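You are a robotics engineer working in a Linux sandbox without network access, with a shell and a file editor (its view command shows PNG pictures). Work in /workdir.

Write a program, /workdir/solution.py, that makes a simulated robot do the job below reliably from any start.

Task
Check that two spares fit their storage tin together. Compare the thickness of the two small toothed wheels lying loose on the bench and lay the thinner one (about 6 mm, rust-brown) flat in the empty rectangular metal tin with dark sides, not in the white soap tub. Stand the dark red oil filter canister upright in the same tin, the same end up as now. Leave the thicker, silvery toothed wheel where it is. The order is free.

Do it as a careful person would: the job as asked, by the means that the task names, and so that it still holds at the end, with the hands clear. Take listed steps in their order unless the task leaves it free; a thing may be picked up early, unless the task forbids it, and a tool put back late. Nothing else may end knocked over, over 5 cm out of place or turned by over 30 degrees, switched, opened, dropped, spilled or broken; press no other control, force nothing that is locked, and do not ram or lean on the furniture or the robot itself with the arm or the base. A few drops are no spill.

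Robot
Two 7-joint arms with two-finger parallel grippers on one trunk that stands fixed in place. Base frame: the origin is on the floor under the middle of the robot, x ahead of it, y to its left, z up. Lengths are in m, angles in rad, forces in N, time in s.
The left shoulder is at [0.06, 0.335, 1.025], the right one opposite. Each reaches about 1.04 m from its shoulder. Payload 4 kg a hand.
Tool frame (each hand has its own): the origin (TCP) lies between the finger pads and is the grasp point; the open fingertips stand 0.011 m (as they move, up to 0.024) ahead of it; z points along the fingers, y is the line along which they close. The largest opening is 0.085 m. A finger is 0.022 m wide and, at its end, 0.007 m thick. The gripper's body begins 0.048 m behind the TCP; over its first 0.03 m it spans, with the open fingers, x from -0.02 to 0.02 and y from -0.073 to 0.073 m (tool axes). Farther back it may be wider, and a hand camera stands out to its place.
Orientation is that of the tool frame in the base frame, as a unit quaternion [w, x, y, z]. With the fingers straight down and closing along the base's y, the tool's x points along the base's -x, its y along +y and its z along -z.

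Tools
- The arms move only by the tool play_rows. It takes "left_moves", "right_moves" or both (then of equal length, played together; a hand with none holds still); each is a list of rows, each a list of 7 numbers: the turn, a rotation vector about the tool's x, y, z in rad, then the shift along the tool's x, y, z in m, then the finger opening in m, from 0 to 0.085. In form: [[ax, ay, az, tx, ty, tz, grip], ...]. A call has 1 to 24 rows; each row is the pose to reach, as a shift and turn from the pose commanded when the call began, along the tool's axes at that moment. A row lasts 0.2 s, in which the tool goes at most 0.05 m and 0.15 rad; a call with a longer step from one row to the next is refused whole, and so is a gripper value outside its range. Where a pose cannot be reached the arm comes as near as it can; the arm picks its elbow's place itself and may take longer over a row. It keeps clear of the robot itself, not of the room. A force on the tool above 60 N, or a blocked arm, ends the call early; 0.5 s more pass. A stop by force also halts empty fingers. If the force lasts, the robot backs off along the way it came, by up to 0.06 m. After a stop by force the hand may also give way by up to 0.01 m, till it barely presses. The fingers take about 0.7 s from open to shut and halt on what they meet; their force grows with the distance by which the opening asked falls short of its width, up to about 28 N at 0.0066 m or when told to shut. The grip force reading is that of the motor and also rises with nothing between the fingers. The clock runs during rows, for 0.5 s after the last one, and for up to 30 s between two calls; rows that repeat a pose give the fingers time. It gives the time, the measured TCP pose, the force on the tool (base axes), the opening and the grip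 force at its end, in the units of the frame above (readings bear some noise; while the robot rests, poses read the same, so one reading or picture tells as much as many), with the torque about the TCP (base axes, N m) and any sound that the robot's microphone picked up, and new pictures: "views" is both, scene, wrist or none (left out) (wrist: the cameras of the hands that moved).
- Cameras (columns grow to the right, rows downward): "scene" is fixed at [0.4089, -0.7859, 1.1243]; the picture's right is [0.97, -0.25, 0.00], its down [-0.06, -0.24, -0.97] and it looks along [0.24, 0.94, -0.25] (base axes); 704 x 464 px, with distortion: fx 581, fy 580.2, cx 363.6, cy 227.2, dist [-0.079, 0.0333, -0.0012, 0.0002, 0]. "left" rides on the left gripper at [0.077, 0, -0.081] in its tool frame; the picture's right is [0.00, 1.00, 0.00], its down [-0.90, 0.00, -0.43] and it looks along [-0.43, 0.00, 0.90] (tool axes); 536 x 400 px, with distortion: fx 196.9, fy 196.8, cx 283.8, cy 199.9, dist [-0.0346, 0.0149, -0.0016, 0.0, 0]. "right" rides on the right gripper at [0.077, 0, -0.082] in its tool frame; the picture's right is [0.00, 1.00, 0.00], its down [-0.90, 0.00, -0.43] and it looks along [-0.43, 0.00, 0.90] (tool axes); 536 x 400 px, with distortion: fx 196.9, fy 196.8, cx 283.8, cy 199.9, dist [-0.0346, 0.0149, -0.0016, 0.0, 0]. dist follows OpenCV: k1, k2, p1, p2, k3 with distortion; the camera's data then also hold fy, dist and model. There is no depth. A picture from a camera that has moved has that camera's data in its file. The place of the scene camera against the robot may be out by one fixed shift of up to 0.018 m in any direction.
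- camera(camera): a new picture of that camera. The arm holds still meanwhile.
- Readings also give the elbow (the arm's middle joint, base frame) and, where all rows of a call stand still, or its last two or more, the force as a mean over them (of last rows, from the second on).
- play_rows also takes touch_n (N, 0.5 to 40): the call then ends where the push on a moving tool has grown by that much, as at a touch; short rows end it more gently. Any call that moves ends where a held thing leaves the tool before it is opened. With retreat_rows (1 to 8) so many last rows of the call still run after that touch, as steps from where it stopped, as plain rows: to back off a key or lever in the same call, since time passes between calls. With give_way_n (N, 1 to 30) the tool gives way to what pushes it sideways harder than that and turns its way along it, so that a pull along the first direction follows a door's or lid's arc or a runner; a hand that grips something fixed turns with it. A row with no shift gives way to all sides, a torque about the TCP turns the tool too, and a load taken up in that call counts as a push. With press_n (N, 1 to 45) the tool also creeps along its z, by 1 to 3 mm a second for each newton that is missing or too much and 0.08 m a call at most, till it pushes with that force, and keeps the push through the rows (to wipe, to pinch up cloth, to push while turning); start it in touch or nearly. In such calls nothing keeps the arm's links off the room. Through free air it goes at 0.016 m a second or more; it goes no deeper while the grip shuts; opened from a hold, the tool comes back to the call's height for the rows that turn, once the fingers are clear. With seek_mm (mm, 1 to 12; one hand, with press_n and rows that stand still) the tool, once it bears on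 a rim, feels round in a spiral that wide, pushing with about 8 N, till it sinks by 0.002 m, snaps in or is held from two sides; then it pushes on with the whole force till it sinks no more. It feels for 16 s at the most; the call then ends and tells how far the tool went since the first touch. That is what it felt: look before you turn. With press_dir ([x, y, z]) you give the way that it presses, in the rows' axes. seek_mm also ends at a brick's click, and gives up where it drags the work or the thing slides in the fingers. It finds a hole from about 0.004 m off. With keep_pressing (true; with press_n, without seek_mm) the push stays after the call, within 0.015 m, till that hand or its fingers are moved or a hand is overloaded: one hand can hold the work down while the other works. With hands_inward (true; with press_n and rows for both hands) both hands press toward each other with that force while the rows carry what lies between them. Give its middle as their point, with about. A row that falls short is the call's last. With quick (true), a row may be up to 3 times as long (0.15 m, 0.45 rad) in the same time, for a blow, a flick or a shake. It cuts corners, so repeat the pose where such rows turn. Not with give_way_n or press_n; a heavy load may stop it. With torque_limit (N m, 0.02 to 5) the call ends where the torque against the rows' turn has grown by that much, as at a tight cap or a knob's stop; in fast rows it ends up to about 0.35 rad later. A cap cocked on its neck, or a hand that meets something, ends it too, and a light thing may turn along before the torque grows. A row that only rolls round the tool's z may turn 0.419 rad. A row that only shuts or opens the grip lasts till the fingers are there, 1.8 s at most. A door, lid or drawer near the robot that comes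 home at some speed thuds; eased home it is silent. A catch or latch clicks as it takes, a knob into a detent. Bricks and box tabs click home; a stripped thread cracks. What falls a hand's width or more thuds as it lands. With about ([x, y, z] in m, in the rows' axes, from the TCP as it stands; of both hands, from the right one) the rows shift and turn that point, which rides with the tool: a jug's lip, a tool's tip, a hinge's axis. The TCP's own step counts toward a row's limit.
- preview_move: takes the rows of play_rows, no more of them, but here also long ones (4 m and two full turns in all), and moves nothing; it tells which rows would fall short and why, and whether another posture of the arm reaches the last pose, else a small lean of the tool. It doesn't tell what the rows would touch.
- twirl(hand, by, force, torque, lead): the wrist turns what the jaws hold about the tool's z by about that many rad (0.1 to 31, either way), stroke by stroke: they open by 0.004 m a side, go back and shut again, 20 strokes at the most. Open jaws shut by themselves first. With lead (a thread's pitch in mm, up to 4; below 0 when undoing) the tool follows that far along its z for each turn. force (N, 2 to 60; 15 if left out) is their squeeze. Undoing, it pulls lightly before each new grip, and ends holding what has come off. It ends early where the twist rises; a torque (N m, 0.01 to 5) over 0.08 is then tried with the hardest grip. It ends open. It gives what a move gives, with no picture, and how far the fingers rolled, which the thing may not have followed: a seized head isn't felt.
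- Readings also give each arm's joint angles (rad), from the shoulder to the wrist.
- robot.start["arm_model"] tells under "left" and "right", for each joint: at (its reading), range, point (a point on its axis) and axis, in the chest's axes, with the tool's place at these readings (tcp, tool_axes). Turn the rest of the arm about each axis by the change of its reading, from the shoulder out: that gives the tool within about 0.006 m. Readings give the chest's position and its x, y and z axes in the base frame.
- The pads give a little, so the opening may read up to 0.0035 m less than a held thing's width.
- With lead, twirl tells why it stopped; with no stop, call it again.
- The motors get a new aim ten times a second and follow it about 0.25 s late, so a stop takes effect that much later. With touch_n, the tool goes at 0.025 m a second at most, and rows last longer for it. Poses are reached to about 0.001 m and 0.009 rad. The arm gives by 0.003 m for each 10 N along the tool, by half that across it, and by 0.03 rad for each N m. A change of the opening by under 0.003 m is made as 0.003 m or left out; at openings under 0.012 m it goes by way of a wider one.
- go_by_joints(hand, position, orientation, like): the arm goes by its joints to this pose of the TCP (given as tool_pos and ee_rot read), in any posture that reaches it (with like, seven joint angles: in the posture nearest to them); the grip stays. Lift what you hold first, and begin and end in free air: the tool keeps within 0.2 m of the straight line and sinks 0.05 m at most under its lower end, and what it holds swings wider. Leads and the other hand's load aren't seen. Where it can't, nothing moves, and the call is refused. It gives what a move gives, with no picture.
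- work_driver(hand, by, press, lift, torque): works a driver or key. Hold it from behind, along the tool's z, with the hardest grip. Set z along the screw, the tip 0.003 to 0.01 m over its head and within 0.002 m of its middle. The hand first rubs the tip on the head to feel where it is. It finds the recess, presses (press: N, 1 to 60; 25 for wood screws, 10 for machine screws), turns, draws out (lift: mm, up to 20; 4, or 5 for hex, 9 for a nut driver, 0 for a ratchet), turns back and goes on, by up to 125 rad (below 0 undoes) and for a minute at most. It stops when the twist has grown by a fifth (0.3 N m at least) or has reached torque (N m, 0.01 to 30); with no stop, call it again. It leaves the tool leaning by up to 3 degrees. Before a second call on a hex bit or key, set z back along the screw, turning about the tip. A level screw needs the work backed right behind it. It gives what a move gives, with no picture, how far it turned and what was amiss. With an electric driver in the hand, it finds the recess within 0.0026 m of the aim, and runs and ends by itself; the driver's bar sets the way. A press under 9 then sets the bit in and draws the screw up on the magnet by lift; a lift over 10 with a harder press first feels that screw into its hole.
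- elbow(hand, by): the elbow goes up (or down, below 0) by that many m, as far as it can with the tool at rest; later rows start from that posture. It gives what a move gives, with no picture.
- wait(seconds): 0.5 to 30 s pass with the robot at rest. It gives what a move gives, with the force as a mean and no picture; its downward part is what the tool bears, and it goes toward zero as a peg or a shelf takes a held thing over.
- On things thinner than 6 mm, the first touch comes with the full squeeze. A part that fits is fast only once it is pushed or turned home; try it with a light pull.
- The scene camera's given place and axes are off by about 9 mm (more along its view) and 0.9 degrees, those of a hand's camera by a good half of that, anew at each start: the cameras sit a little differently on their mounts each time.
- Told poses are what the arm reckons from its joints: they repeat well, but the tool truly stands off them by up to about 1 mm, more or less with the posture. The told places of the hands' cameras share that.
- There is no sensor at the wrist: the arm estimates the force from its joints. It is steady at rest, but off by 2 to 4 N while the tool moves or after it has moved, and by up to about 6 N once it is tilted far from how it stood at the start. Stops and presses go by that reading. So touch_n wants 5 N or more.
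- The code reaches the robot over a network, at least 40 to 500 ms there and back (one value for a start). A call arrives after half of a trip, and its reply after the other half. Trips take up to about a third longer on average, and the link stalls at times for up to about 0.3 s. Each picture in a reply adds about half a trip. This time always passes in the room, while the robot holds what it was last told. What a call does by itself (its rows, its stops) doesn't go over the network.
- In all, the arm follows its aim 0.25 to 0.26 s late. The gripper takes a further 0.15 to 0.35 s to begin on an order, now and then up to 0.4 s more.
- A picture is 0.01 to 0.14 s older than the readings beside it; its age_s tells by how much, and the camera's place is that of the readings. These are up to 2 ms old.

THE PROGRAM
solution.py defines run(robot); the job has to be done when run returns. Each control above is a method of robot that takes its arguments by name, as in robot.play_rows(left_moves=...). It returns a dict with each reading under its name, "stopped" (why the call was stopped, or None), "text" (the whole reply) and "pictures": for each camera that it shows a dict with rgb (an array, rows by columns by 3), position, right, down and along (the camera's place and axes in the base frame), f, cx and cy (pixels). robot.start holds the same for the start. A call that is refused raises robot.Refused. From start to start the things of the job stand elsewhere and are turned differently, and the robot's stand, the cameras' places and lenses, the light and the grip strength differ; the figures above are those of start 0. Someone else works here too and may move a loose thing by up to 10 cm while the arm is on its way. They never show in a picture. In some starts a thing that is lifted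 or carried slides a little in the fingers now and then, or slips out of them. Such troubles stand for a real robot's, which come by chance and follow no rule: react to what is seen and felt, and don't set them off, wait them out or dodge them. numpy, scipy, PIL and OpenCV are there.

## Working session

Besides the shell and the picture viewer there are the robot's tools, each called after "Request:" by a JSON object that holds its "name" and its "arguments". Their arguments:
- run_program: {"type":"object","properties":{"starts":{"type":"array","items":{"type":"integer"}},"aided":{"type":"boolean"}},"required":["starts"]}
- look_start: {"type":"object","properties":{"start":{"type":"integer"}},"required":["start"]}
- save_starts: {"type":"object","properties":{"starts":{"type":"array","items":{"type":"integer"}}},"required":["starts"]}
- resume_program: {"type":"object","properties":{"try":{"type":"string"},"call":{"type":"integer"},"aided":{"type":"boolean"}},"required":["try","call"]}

Start 0 reads:
t: 0.0
left_tool_pos: [0.5174, 0.1667, 1.0351]
left_ee_rot: [0.001, 0.0, 1.0, 0.0]
left_force: [0.0, 0.0, 0.0]
left_moment: [0.0, 0.0, 0.0]
left_opening: 0.0852
left_grip_force: 0.0
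left_joint angles: [0.021, 0.489, -0.529, 1.321, 0.244, 1.395, 2.601]
left_elbow: [0.2551, 0.332, 1.3979]
right_tool_pos: [0.3795, -0.2598, 1.1244]
right_ee_rot: [0.001, 0.0, 1.0, 0.0]
right_force: [0.0, 0.0, 0.0]
right_moment: [0.0, 0.0, 0.0]
right_opening: 0.0852
right_grip_force: 0.1
right_joint angles: [2.135, -0.522, 1.264, 1.604, 0.499, 1.691, 2.293]
right_elbow: [0.1771, -0.4972, 1.3931]
chest position: [0.0, 0.0, 1.0248]
chest axes: [[1.0, 0.0, 0.0], [0.0, 1.0, 0.0], [0.0, 0.0, 1.0]]
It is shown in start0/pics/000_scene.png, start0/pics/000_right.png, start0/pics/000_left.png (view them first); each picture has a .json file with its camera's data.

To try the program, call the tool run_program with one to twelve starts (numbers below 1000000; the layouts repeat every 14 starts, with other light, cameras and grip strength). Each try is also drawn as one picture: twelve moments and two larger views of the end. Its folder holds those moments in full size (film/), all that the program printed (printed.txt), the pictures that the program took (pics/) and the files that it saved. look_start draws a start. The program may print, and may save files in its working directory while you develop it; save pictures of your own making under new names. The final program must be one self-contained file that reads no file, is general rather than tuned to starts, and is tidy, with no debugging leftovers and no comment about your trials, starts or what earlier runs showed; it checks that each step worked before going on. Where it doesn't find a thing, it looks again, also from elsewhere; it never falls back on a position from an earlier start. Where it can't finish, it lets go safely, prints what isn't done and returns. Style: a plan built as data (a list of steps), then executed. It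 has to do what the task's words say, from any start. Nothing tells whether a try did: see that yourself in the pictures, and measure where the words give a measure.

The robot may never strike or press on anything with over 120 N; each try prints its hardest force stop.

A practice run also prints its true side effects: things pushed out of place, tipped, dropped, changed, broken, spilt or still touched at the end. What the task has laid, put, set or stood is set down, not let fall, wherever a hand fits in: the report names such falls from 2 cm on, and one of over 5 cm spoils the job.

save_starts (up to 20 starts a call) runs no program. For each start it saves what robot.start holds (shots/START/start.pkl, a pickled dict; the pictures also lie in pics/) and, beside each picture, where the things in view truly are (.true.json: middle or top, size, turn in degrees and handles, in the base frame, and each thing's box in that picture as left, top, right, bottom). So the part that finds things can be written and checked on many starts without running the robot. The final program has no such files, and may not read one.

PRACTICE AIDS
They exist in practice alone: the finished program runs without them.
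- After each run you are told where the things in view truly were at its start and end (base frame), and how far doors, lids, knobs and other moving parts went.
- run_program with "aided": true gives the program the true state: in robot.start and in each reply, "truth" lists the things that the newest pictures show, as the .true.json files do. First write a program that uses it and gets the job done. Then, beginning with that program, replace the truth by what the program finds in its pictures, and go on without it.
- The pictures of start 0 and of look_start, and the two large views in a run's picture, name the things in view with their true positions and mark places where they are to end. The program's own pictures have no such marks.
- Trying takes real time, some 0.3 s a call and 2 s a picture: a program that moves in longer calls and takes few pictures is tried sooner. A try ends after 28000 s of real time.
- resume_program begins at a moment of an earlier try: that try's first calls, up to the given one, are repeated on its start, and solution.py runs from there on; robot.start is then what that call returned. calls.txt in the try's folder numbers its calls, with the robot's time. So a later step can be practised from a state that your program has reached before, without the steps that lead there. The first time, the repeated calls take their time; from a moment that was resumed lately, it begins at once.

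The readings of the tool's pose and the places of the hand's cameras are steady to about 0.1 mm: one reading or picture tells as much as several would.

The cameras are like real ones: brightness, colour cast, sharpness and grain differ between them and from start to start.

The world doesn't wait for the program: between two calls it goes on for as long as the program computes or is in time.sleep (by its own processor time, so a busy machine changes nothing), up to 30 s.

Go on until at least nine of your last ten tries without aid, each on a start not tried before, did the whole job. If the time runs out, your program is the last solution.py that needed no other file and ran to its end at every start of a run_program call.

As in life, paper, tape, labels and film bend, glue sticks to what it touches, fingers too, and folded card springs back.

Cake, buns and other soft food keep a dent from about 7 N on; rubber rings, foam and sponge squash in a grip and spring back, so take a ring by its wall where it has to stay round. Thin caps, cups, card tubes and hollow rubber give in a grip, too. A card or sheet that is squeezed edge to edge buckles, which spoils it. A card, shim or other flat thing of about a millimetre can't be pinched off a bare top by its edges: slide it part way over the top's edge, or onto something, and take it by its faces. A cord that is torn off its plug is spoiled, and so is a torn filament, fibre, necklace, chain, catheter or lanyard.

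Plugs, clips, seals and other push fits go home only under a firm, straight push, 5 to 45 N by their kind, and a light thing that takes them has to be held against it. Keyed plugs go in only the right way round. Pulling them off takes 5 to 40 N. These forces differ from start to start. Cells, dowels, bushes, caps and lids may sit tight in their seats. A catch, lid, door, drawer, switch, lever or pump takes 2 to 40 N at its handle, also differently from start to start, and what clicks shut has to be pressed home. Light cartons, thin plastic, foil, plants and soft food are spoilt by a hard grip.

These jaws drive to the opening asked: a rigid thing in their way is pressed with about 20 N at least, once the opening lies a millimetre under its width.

```bash
cd /workdir; ls -laR . | head -50; cat start0/pics/*.json; nproc; python3 -c "import cv2,scipy,numpy,sys;print(cv2.__version__,scipy.__version__,numpy.__version__,sys.version)"; pip list 2>/dev/null
```

```text
.:
total 16
drwxr-xr-x  4 agent agent 4096 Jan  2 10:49 .
drwxr-xr-x 22 root  root  4096 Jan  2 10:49 ..
drwxr-xr-x  2 agent agent 4096 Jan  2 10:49 pics
drwxr-xr-x  3 agent agent 4096 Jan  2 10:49 start0

./pics:
total 8
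drwxr-xr-x 2 agent agent 4096 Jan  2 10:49 .
drwxr-xr-x 4 agent agent 4096 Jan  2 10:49 ..

./start0:
total 12
drwxr-xr-x 3 agent agent 4096 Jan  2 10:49 .
drwxr-xr-x 4 agent agent 4096 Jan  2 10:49 ..
drwxr-xr-x 2 agent agent 4096 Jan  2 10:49 pics

./start0/pics:
total 1008
drwxr-xr-x 2 agent agent   4096 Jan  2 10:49 .
drwxr-xr-x 3 agent agent   4096 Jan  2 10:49 ..
-rw-r--r-- 1 agent agent    266 Jan  1  1970 000_left.json
-rw-r--r-- 1 agent agent 298828 Jan  1  1970 000_left.png
-rw-r--r-- 1 agent agent    272 Jan  1  1970 000_right.json
-rw-r--r-- 1 agent agent 276926 Jan  1  1970 000_right.png
-rw-r--r-- 1 agent agent    277 Jan  1  1970 000_scene.json
-rw-r--r-- 1 agent agent 431920 Jan  1  1970 000_scene.png
{"position": [0.4399, 0.1667, 1.1166], "right": [-0.0016, 1.0, 0.0], "down": [0.902, 0.0014, 0.4316], "along": [0.4316, 0.0007, -0.902], "f": 196.9, "cx": 283.8, "cy": 199.9, "fy": 196.8, "dist": [-0.0346, 0.0149, -0.0016, 0.0, 0], "model": "radial", "age_s": 0.083}{"position": [0.3034, -0.2609, 1.2059], "right": [-0.0008, 1.0, 0.0005], "down": [0.9021, 0.0005, 0.4316], "along": [0.4316, 0.0009, -0.9021], "f": 196.9, "cx": 283.8, "cy": 199.9, "fy": 196.8, "dist": [-0.0346, 0.0149, -0.0016, 0.0, 0], "model": "radial", "age_s": 0.084}{"position": [0.4089, -0.7859, 1.1243], "right": [0.9679, -0.2515, 0.0], "down": [-0.0626, -0.2408, -0.9686], "along": [0.2436, 0.9374, -0.2488], "f": 581.0, "cx": 363.6, "cy": 227.2, "fy": 580.2, "dist": [-0.079, 0.0333, -0.0012, 0.0002, 0], "model": "radial", "age_s": 0.078}2
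4.12.0 1.16.1 2.3.5 3.13.15 (main, Aug  5 2026, 12:25:43) [GCC 15.3.0]
```

View /workdir/start0/pics/000_scene.png

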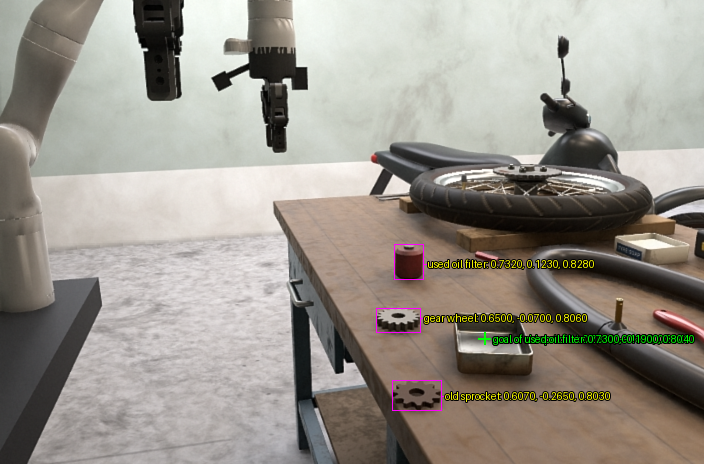

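View /workdir/start0/pics/000_right.png

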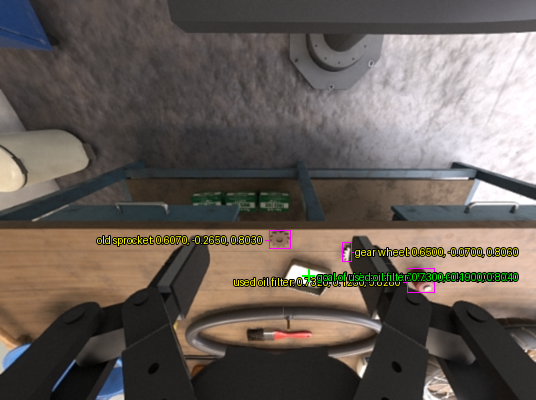

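View /workdir/start0/pics/000_left.png

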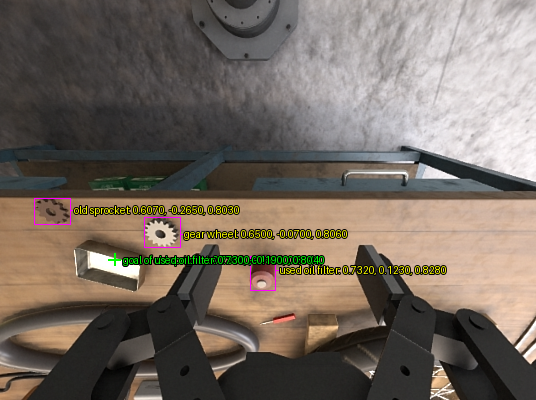

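Request:
{"name": "save_starts", "arguments": {"starts": [0,1,2,3,4,5,6,7,8,9,10,11,12,13,14,15,16,17,18,19]}}

```text
shots/0: start.pkl, pics/000_scene.true.json, pics/000_right.true.json, pics/000_left.true.json
shots/1: start.pkl, pics/000_scene.true.json, pics/000_right.true.json, pics/000_left.true.json
shots/2: start.pkl, pics/000_scene.true.json, pics/000_right.true.json, pics/000_left.true.json
shots/3: start.pkl, pics/000_scene.true.json, pics/000_right.true.json, pics/000_left.true.json
shots/4: start.pkl, pics/000_scene.true.json, pics/000_right.true.json, pics/000_left.true.json
shots/5: start.pkl, pics/000_scene.true.json, pics/000_right.true.json, pics/000_left.true.json
shots/6: start.pkl, pics/000_scene.true.json, pics/000_right.true.json, pics/000_left.true.json
shots/7: start.pkl, pics/000_scene.true.json, pics/000_right.true.json, pics/000_left.true.json
shots/8: start.pkl, pics/000_scene.true.json, pics/000_right.true.json, pics/000_left.true.json
shots/9: start.pkl, pics/000_scene.true.json, pics/000_right.true.json, pics/000_left.true.json
shots/10: start.pkl, pics/000_scene.true.json, pics/000_right.true.json, pics/000_left.true.json
shots/11: start.pkl, pics/000_scene.true.json, pics/000_right.true.json, pics/000_left.true.json
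shots/12: start.pkl, pics/000_scene.true.json, pics/000_right.true.json, pics/000_left.true.json
shots/13: start.pkl, pics/000_scene.true.json, pics/000_right.true.json, pics/000_left.true.json
shots/14: start.pkl, pics/000_scene.true.json, pics/000_right.true.json, pics/000_left.true.json
shots/15: start.pkl, pics/000_scene.true.json, pics/000_right.true.json, pics/000_left.true.json
shots/16: start.pkl, pics/000_scene.true.json, pics/000_right.true.json, pics/000_left.true.json
shots/17: start.pkl, pics/000_scene.true.json, pics/000_right.true.json, pics/000_left.true.json
shots/18: start.pkl, pics/000_scene.true.json, pics/000_right.true.json, pics/000_left.true.json
shots/19: start.pkl, pics/000_scene.true.json, pics/000_right.true.json, pics/000_left.true.json
```

```bash
cd /workdir; ls -R shots/0; cat shots/0/pics/*.true.json; python3 -c "
import pickle
d=pickle.load(open('shots/0/start.pkl','rb'))
def show(d,ind=0):
    for k,v in d.items():
        if isinstance(v,dict): print(' '*ind+repr(k)); show(v,ind+2)
        elif hasattr(v,'shape') and v.size>20: print(' '*ind+repr(k),v.shape,v.dtype)
        else: print(' '*ind+repr(k),repr(v))
show(d)
"
```

```text
shots/0:
pics
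start.pkl

shots/0/pics:
000_left.json
000_left.png
000_left.true.json
000_right.json
000_right.png
000_right.true.json
000_scene.json
000_scene.png
000_scene.true.json
{"time_s": 0.0, "things": [{"name": "old sprocket", "centre": [0.607, -0.265, 0.803], "size": [0.048, 0.047, 0.006], "yaw": -174.0, "tilt": 0, "foot_top_z": [0.8, 0.806], "box": [34, 198, 70, 224]}, {"name": "bolt tray", "top": [0.73, -0.19, 0.804], "size": [0.114, 0.079], "yaw": -111.0}, {"name": "used oil filter", "centre": [0.732, 0.123, 0.828], "size": [0.048, 0.047, 0.056], "yaw": 56.0, "tilt": 0, "foot_top_z": [0.8, 0.856], "box": [250, 256, 275, 290]}, {"name": "gear wheel", "centre": [0.65, -0.07, 0.806], "size": [0.056, 0.055, 0.012], "yaw": -90.0, "tilt": 0, "foot_top_z": [0.8, 0.812], "box": [144, 217, 180, 247]}]}{"time_s": 0.0, "things": [{"name": "old sprocket", "centre": [0.607, -0.265, 0.803], "size": [0.048, 0.047, 0.006], "yaw": -174.0, "tilt": 0, "foot_top_z": [0.8, 0.806], "box": [269, 230, 290, 248]}, {"name": "bolt tray", "top": [0.73, -0.19, 0.804], "size": [0.114, 0.079], "yaw": -111.0}, {"name": "used oil filter", "centre": [0.732, 0.123, 0.828], "size": [0.048, 0.047, 0.056], "yaw": 56.0, "tilt": 0, "foot_top_z": [0.8, 0.856], "box": [407, 268, 434, 292]}, {"name": "gear wheel", "centre": [0.65, -0.07, 0.806], "size": [0.056, 0.055, 0.012], "yaw": -90.0, "tilt": 0, "foot_top_z": [0.8, 0.812], "box": [342, 242, 351, 261]}]}{"time_s": 0.0, "things": [{"name": "old sprocket", "centre": [0.607, -0.265, 0.803], "size": [0.048, 0.047, 0.006], "yaw": -174.0, "tilt": 0, "foot_top_z": [0.8, 0.806], "box": [392, 380, 441, 410]}, {"name": "bolt tray", "top": [0.73, -0.19, 0.804], "size": [0.114, 0.079], "yaw": -111.0}, {"name": "used oil filter", "centre": [0.732, 0.123, 0.828], "size": [0.048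, 0.047, 0.056], "yaw": 56.0, "tilt": 0, "foot_top_z": [0.8, 0.856], "box": [394, 244, 423, 279]}, {"name": "gear wheel", "centre": [0.65, -0.07, 0.806], "size": [0.056, 0.055, 0.012], "yaw": -90.0, "tilt": 0, "foot_top_z": [0.8, 0.812], "box": [376, 308, 420, 332]}]}'stopped' None
'text' 't: 0.0\nleft_tool_pos: [0.5174, 0.1667, 1.0351]\nleft_ee_rot: [0.001, 0.0, 1.0, 0.0]\nleft_force: [0.0, 0.0, 0.0]\nleft_moment: [0.0, 0.0, 0.0]\nleft_opening: 0.0852\nleft_grip_force: 0.0\nleft_joint angles: [0.021, 0.489, -0.529, 1.321, 0.244, 1.395, 2.601]\nleft_elbow: [0.2551, 0.332, 1.3979]\nright_tool_pos: [0.3795, -0.2598, 1.1244]\nright_ee_rot: [0.001, 0.0, 1.0, 0.0]\nright_force: [0.0, 0.0, 0.0]\nright_moment: [0.0, 0.0, 0.0]\nright_opening: 0.0852\nright_grip_force: 0.1\nright_joint angles: [2.135, -0.522, 1.264, 1.604, 0.499, 1.691, 2.293]\nright_elbow: [0.1771, -0.4972, 1.3931]\nchest position: [0.0, 0.0, 1.0248]\nchest axes: [[1.0, 0.0, 0.0], [0.0, 1.0, 0.0], [0.0, 0.0, 1.0]]'
't' 0.0
'left_tool_pos' [0.5174, 0.1667, 1.0351]
'left_ee_rot' [0.001, 0.0, 1.0, 0.0]
'left_force' [0.0, 0.0, 0.0]
'left_moment' [0.0, 0.0, 0.0]
'left_opening' 0.0852
'left_grip_force' 0.0
'left_joint angles' [0.021, 0.489, -0.529, 1.321, 0.244, 1.395, 2.601]
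'left_elbow' [0.2551, 0.332, 1.3979]
'right_tool_pos' [0.3795, -0.2598, 1.1244]
'right_ee_rot' [0.001, 0.0, 1.0, 0.0]
'right_force' [0.0, 0.0, 0.0]
'right_moment' [0.0, 0.0, 0.0]
'right_opening' 0.0852
'right_grip_force' 0.1
'right_joint angles' [2.135, -0.522, 1.264, 1.604, 0.499, 1.691, 2.293]
'right_elbow' [0.1771, -0.4972, 1.3931]
'chest position' [0.0, 0.0, 1.0248]
'chest axes' [[1.0, 0.0, 0.0], [0.0, 1.0, 0.0], [0.0, 0.0, 1.0]]
'pictures'
  'scene'
    'position' array([ 0.4089, -0.7859,  1.1243])
    'right' array([ 0.9679, -0.2515,  0.    ])
    'down' array([-0.0626, -0.2408, -0.9686])
    'along' array([ 0.2436,  0.9374, -0.2488])
    'f' 581.0
    'cx' 363.6
    'cy' 227.2
    'fy' 580.2
    'dist' array([-0.079 ,  0.0333, -0.0012,  0.0002,  0.    ])
    'model' 'radial'
    'age_s' 0.078
    'rgb' (464, 704, 3) uint8
  'right'
    'position' array([ 0.3034, -0.2609,  1.2059])
    'right' array([-8.e-04,  1.e+00,  5.e-04])
    'down' array([9.021e-01, 5.000e-04, 4.316e-01])
    'along' array([ 4.316e-01,  9.000e-04, -9.021e-01])
    'f' 196.9
    'cx' 283.8
    'cy' 199.9
    'fy' 196.8
    'dist' array([-0.0346,  0.0149, -0.0016,  0.    ,  0.    ])
    'model' 'radial'
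    'age_s' 0.084
    'rgb' (400, 536, 3) uint8
  'left'
    'position' array([0.4399, 0.1667, 1.1166])
    'right' array([-0.0016,  1.    ,  0.    ])
    'down' array([0.902 , 0.0014, 0.4316])
    'along' array([ 4.316e-01,  7.000e-04, -9.020e-01])
    'f' 196.9
    'cx' 283.8
    'cy' 199.9
    'fy' 196.8
    'dist' array([-0.0346,  0.0149, -0.0016,  0.    ,  0.    ])
    'model' 'radial'
    'age_s' 0.083
    'rgb' (400, 536, 3) uint8
'arm_model'
  'left'
    'at' [0.02094, 0.48869, -0.52953, 1.32139, 0.24365, 1.39365, 2.60002]
    'range' [[-3.05433, 3.05433], [-2.19911, 2.19911], [-3.05433, 3.05433], [0.03491, 2.53073], [-3.05433, 3.05433], [-2.04204, 2.04204], [-3.05433, 3.05433]]
    'point' [[0.06, 0.33, -0.1284], [0.0601, 0.3354, 0.0], [0.159, 0.3397, 0.1858], [0.2548, 0.3322, 0.373], [0.4277, 0.221, 0.3381], [0.517, 0.1671, 0.3197], [0.5172, 0.1669, 0.1522]]
    'axis' [[0.0, 0.0, -1.0], [0.0209, 0.9998, 0.0], [0.4693, -0.0098, 0.883], [0.464, 0.8535, -0.2371], [0.8439, -0.5073, -0.1746], [0.5153, 0.857, 0.0005], [0.0016, -0.0004, -1.0]]
    'slides' [False, False, False, False, False, False, False]
    'tcp' [0.5174, 0.1668, 0.0102]
    'tool_axes' [[-1.0, -0.0003, -0.0016], [-0.0003, 1.0, -0.0004], [0.0016, -0.0004, -1.0]]
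  'right'
    'at' [2.13419, -0.52116, 1.26397, 1.60378, 0.49951, 1.69157, 2.29371]
    'range' [[-3.05433, 3.05433], [-2.19911, 2.19911], [-3.05433, 3.05433], [0.03491, 2.53073], [-3.05433, 3.05433], [-2.04204, 2.04204], [-3.05433, 3.05433]]
    'point' [[0.06, -0.33, -0.1284], [0.0645, -0.3271, 0.0], [0.1259, -0.4123, 0.1824], [0.1774, -0.4974, 0.3679], [0.3099, -0.3389, 0.3963], [0.3793, -0.26, 0.4092], [0.3794, -0.2599, 0.2417]]
    'axis' [[0.0, 0.0, 1.0], [-0.8455, -0.534, 0.0], [-0.2659, 0.421, -0.8672], [-0.6968, 0.5377, 0.4747], [-0.657, -0.744, -0.1217], [-0.7495, 0.662, -0.0009], [-0.0014, -0.0002, 1.0]]
    'slides' [False, False, False, False, False, False, False]
    'tcp' [0.3796, -0.2598, 0.0997]
    'tool_axes' [[-1.0, 0.0005, -0.0014], [0.0005, 1.0, 0.0002], [0.0014, 0.0002, -1.0]]
```

```bash
cd /workdir; cat > dev_list.py <<'E'
import pickle,json,glob,numpy as np,cv2,sys
for s in range(20):
    d=pickle.load(open(f'shots/{s}/start.pkl','rb'))
    th={}
    for f in glob.glob(f'shots/{s}/pics/*.true.json'):
        for t in json.load(open(f))['things']: th[t['name']]=t
    print(s,d['left_tool_pos'],d['left_ee_rot'],d['right_tool_pos'],d['right_ee_rot'],d['chest position'],d['pictures']['scene']['position'],d['pictures']['left']['f'],d['pictures']['left']['rgb'].shape,d['pictures']['scene']['rgb'].shape)
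    for n,t in sorted(th.items()): print('    ',n,t.get('centre',t.get('top')),t['size'],t['yaw'],t.get('tilt'))
for name in ['scene','left','right']:
  for k in range(0,20,6):
    ims=[]
    for s in range(k,min(k+6,20)):
        d=pickle.load(open(f'shots/{s}/start.pkl','rb'))
        im=cv2.resize(d['pictures'][name]['rgb'],(640,440))[:,:,::-1].copy()
        cv2.putText(im,str(s),(5,25),0,1,(0,255,0),2)
        ims.append(im)
    while len(ims)<6: ims.append(np.zeros_like(ims[0]))
    cv2.imwrite(f'/tmp/m_{name}_{k}.jpg',np.vstack([np.hstack(ims[:3]),np.hstack(ims[3:])]))
E
python3 dev_list.py
```

```text
0 [0.5174, 0.1667, 1.0351] [0.001, 0.0, 1.0, 0.0] [0.3795, -0.2598, 1.1244] [0.001, 0.0, 1.0, 0.0] [0.0, 0.0, 1.0248] [ 0.4089 -0.7859  1.1243] 196.9 (400, 536, 3) (464, 704, 3)
     bolt tray [0.73, -0.19, 0.804] [0.114, 0.079] -111.0 None
     gear wheel [0.65, -0.07, 0.806] [0.056, 0.055, 0.012] -90.0 0
     old sprocket [0.607, -0.265, 0.803] [0.048, 0.047, 0.006] -174.0 0
     used oil filter [0.732, 0.123, 0.828] [0.048, 0.047, 0.056] 56.0 0
1 [0.4104, 0.2075, 1.1326] [0.001, -0.002, 1.0, 0.0] [0.429, -0.6273, 1.0364] [0.0, 0.0, 1.0, 0.0] [-0.0, 0.0, 1.0248] [1.2524 0.425  1.2879] 196.9 (400, 536, 3) (464, 704, 3)
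     bolt tray [0.757, 0.074, 0.804] [0.114, 0.079] -83.0 None
     old sprocket [0.632, -0.217, 0.803] [0.048, 0.047, 0.006] -34.0 0
     used oil filter [0.627, 0.304, 0.828] [0.048, 0.047, 0.056] 11.0 0
2 [0.4004, 0.2257, 1.1242] [0.001, 0.0, 1.0, 0.001] [0.3177, -0.5636, 1.0608] [0.0, 0.002, 1.0, 0.0] [-0.0001, -0.0001, 1.0247] [1.5298 0.1631 1.1262] 196.9 (400, 536, 3) (464, 704, 3)
     bolt tray [0.852, -0.054, 0.804] [0.114, 0.079] 180.0 None
     old sprocket [0.703, -0.165, 0.803] [0.048, 0.047, 0.006] 159.0 0
     used oil filter [0.892, 0.289, 0.828] [0.048, 0.047, 0.056] 49.0 0
3 [0.425, 0.1758, 1.0666] [0.0, 0.0, 1.0, 0.0] [0.4453, -0.1143, 1.0783] [0.0, 0.0, 1.0, 0.0] [0.0001, -0.0, 1.0248] [1.1231 0.6009 1.1884] 196.9 (400, 536, 3) (464, 704, 3)
     bolt tray [0.847, 0.239, 0.804] [0.114, 0.079] -175.0 None
     gear wheel [0.75, -0.07, 0.806] [0.056, 0.055, 0.012] -90.0 0
     old sprocket [0.72, -0.18, 0.803] [0.048, 0.047, 0.006] -100.0 0
     used oil filter [0.771, 0.098, 0.828] [0.048, 0.047, 0.056] -161.0 0
4 [0.4111, 0.206, 1.0941] [0.0, 0.0, 1.0, 0.0] [0.3146, -0.5651, 1.0972] [0.001, 0.0, 1.0, 0.0] [-0.0001, 0.0002, 1.0249] [1.2423 0.5003 1.1269] 196.9 (400, 536, 3) (464, 704, 3)
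     bolt tray [0.822, 0.093, 0.804] [0.114, 0.079] 85.0 None
     old sprocket [0.742, -0.289, 0.803] [0.048, 0.047, 0.006] 31.0 0
     used oil filter [0.809, 0.241, 0.828] [0.048, 0.047, 0.056] 94.0 0
5 [0.4443, 0.1164, 1.0851] [0.0, -0.001, 1.0, 0.001] [0.4891, -0.2372, 1.0594] [0.0, 0.0, 1.0, 0.0] [0.0002, -0.0001, 1.0247] [ 0.8237 -0.8115  1.2812] 196.9 (400, 536, 3) (464, 704, 3)
     bolt tray [0.771, -0.052, 0.804] [0.114, 0.079] -49.0 None
     gear wheel [0.65, -0.07, 0.806] [0.056, 0.055, 0.012] -90.0 0
     old sprocket [0.655, -0.367, 0.803] [0.048, 0.047, 0.006] -119.0 0
     tin of bolts [0.771, -0.052, 0.814] [0.12, 0.085, 0.028] -49.0 0
     used oil filter [0.673, 0.167, 0.828] [0.048, 0.047, 0.056] -9.0 0
6 [0.4151, 0.1976, 1.1159] [0.0, 0.0, 1.0, 0.0] [0.4164, -0.1953, 1.139] [0.0, 0.001, 1.0, 0.0] [-0.0001, -0.0, 1.0248] [1.35   0.7946 1.3871] 196.9 (400, 536, 3) (464, 704, 3)
     bolt tray [0.808, 0.12, 0.804] [0.114, 0.079] 122.0 None
     gear wheel [0.7, -0.12, 0.806] [0.056, 0.055, 0.012] -90.0 0
     old sprocket [0.723, -0.316, 0.803] [0.048, 0.047, 0.006] 171.0 0
     used oil filter [0.863, 0.242, 0.828] [0.048, 0.047, 0.056] -137.0 0
7 [0.4219, 0.1841, 1.0967] [0.001, 0.0, 1.0, 0.001] [0.3035, -0.5784, 1.1076] [0.0, 0.0, 1.0, -0.001] [-0.0, 0.0002, 1.0248] [ 0.913  -0.9962  1.2647] 196.9 (400, 536, 3) (464, 704, 3)
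     bolt tray [0.812, -0.056, 0.804] [0.114, 0.079] -4.0 None
     old sprocket [0.733, -0.237, 0.803] [0.048, 0.047, 0.006] 122.0 0
     used oil filter [0.838, 0.216, 0.828] [0.048, 0.047, 0.056] 11.0 0
8 [0.4452, 0.1139, 1.0599] [-0.001, 0.0, 1.0, -0.001] [0.2814, -0.5972, 1.0941] [-0.001, 0.0, 1.0, 0.0] [0.0001, 0.0001, 1.0248] [0.9936 0.4938 1.3087] 196.9 (400, 536, 3) (464, 704, 3)
     bolt tray [0.838, -0.016, 0.804] [0.114, 0.079] 79.0 None
     gear wheel [0.7, -0.12, 0.806] [0.056, 0.055, 0.012] -90.0 0
     old sprocket [0.808, -0.338, 0.803] [0.048, 0.047, 0.006] -19.0 0
     used oil filter [0.69, 0.086, 0.828] [0.048, 0.047, 0.056] -61.0 0
9 [0.4302, 0.1635, 1.1141] [0.0, -0.001, 1.0, 0.0] [0.4899, -0.2354, 1.0386] [0.001, 0.0, 1.0, 0.0] [-0.0, 0.0001, 1.0248] [ 1.1735 -0.7071  1.2555] 196.9 (400, 536, 3) (464, 704, 3)
     bolt tray [0.767, -0.003, 0.804] [0.114, 0.079] -83.0 None
     gear wheel [0.75, -0.12, 0.806] [0.056, 0.055, 0.012] -90.0 0
     old sprocket [0.892, -0.347, 0.803] [0.048, 0.047, 0.006] 133.0 0
     tin of bolts [0.767, -0.003, 0.814] [0.12, 0.085, 0.028] -83.0 0
     used oil filter [0.852, 0.114, 0.828] [0.048, 0.047, 0.056] 167.0 0
10 [0.4283, 0.1669, 1.0786] [0.0, 0.0, 1.0, 0.0] [0.3212, -0.5608, 1.1228] [0.0, 0.0, 1.0, 0.0] [0.0001, 0.0, 1.0246] [ 0.5151 -1.0388  1.2855] 196.9 (400, 536, 3) (464, 704, 3)
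     bolt tray [0.881, 0.062, 0.804] [0.114, 0.079] -122.0 None
     old sprocket [0.89, -0.285, 0.803] [0.048, 0.047, 0.006] -91.0 0
     used oil filter [0.833, 0.321, 0.828] [0.048, 0.047, 0.056] 11.0 0
11 [0.4248, 0.176, 1.0811] [0.0, 0.0, 1.0, 0.0] [0.4139, -0.1983, 1.1376] [-0.001, 0.001, 1.0, 0.0] [-0.0001, 0.0, 1.0247] [ 1.2081 -0.4581  1.0968] 196.9 (400, 536, 3) (464, 704, 3)
     bolt tray [0.772, 0.07, 0.804] [0.114, 0.079] -173.0 None
     gear wheel [0.7, -0.12, 0.806] [0.056, 0.055, 0.012] -90.0 0
     old sprocket [0.655, -0.258, 0.803] [0.048, 0.047, 0.006] -151.0 0
     used oil filter [0.69, 0.171, 0.828] [0.048, 0.047, 0.056] -140.0 0
12 [0.4623, 0.2858, 1.0578] [0.0, 0.0, 1.0, 0.0] [0.368, -0.077, 1.1423] [0.0, 0.0, 1.0, 0.0] [0.0, -0.0, 1.0246] [ 0.9893 -0.4458  1.2467] 196.9 (400, 536, 3) (464, 704, 3)
     bolt tray [0.717, 0.176, 0.804] [0.114, 0.079] 32.0 None
     gear wheel [0.65, -0.07, 0.806] [0.056, 0.055, 0.012] -90.0 0
     old sprocket [0.648, 0.013, 0.803] [0.048, 0.047, 0.006] -141.0 0
     tin of bolts [0.717, 0.176, 0.814] [0.12, 0.085, 0.028] 32.0 0
     used oil filter [0.65, 0.29, 0.828] [0.048, 0.047, 0.056] 45.0 0
13 [0.4365, 0.1453, 1.048] [0.0, 0.0, 1.0, 0.0] [0.3004, -0.5783, 1.1339] [0.0, 0.0, 1.0, 0.0] [-0.0001, -0.0, 1.0248] [1.294  0.2753 1.238 ] 196.9 (400, 536, 3) (464, 704, 3)
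     bolt tray [0.677, 0.04, 0.804] [0.114, 0.079] -6.0 None
     gear wheel [0.7, -0.07, 0.806] [0.056, 0.055, 0.012] -90.0 0
     old sprocket [0.72, -0.342, 0.803] [0.048, 0.047, 0.006] -111.0 0
     tin of bolts [0.677, 0.04, 0.814] [0.12, 0.085, 0.028] -6.0 0
     used oil filter [0.682, 0.228, 0.828] [0.048, 0.047, 0.056] -33.0 0
14 [0.4505, 0.0887, 1.0903] [0.0, 0.001, 1.0, 0.002] [0.4368, -0.3233, 1.0858] [0.001, 0.0, 1.0, 0.0] [-0.0001, 0.0, 1.0248] [0.8871 0.5633 1.1889] 196.9 (400, 536, 3) (464, 704, 3)
     bolt tray [0.73, -0.19, 0.804] [0.114, 0.079] -111.0 None
     gear wheel [0.65, -0.07, 0.806] [0.056, 0.055, 0.012] -90.0 0
     old sprocket [0.607, -0.265, 0.803] [0.048, 0.047, 0.006] -174.0 0
     tin of bolts [0.73, -0.19, 0.814] [0.12, 0.085, 0.028] -111.0 0
     used oil filter [0.732, 0.123, 0.828] [0.048, 0.047, 0.056] 56.0 0
15 [0.4737, 0.2667, 1.0421] [0.0, 0.0, 1.0, 0.0] [0.447, -0.1088, 1.085] [0.001, 0.001, 1.0, 0.001] [-0.0, 0.0001, 1.0247] [ 0.7998 -0.6386  1.2842] 196.9 (400, 536, 3) (464, 704, 3)
     bolt tray [0.757, 0.074, 0.804] [0.114, 0.079] -83.0 None
     gear wheel [0.65, -0.02, 0.806] [0.056, 0.055, 0.012] -90.0 0
     old sprocket [0.632, -0.217, 0.803] [0.048, 0.047, 0.006] -34.0 0
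     tin of bolts [0.757, 0.074, 0.814] [0.12, 0.085, 0.028] -83.0 0
     used oil filter [0.627, 0.304, 0.828] [0.048, 0.047, 0.056] 11.0 0
16 [0.4088, 0.2114, 1.1168] [0.0, 0.0, 1.0, 0.0] [0.3191, -0.5635, 1.1013] [0.0, 0.001, 1.0, 0.0] [0.0001, -0.0, 1.0247] [ 1.5293 -0.3684  1.2159] 196.9 (400, 536, 3) (464, 704, 3)
     bolt tray [0.852, -0.054, 0.804] [0.114, 0.079] 180.0 None
     old sprocket [0.703, -0.165, 0.803] [0.048, 0.047, 0.006] 159.0 0
     used oil filter [0.892, 0.289, 0.828] [0.048, 0.047, 0.056] 49.0 0
17 [0.4627, 0.2854, 1.0919] [0.0, 0.0, 1.0, 0.0] [0.4248, -0.6315, 1.0494] [-0.001, -0.003, 1.0, -0.001] [0.0, 0.0001, 1.0247] [ 0.0579 -0.8605  1.1938] 196.9 (400, 536, 3) (464, 704, 3)
     bolt tray [0.847, 0.239, 0.804] [0.114, 0.079] -175.0 None
     old sprocket [0.72, -0.18, 0.803] [0.048, 0.047, 0.006] -100.0 0
     used oil filter [0.771, 0.098, 0.828] [0.048, 0.047, 0.056] -161.0 0
18 [0.4166, 0.1956, 1.09] [0.001, 0.001, 1.0, 0.0] [0.3168, -0.5658, 1.05] [0.0, 0.0, 1.0, 0.0] [0.0, 0.0001, 1.0247] [ 1.2502 -0.7499  1.2178] 196.9 (400, 536, 3) (464, 704, 3)
     bolt tray [0.822, 0.093, 0.804] [0.114, 0.079] 85.0 None
     old sprocket [0.742, -0.289, 0.803] [0.048, 0.047, 0.006] 31.0 0
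     used oil filter [0.809, 0.241, 0.828] [0.048, 0.047, 0.056] 94.0 0
19 [0.4504, 0.0915, 1.0606] [0.0, 0.0, 1.0, -0.001] [0.4773, -0.2621, 1.0556] [0.002, 0.001, 1.0, -0.001] [-0.0, 0.0, 1.0247] [ 0.1152 -0.7065  1.0924] 196.9 (400, 536, 3) (464, 704, 3)
     bolt tray [0.771, -0.052, 0.804] [0.114, 0.079] -49.0 None
     gear wheel [0.65, -0.07, 0.806] [0.056, 0.055, 0.012] -90.0 0
     old sprocket [0.655, -0.367, 0.803] [0.048, 0.047, 0.006] -119.0 0
     tin of bolts [0.771, -0.052, 0.814] [0.12, 0.085, 0.028] -49.0 0
     used oil filter [0.673, 0.167, 0.828] [0.048, 0.047, 0.056] -9.0 0
```

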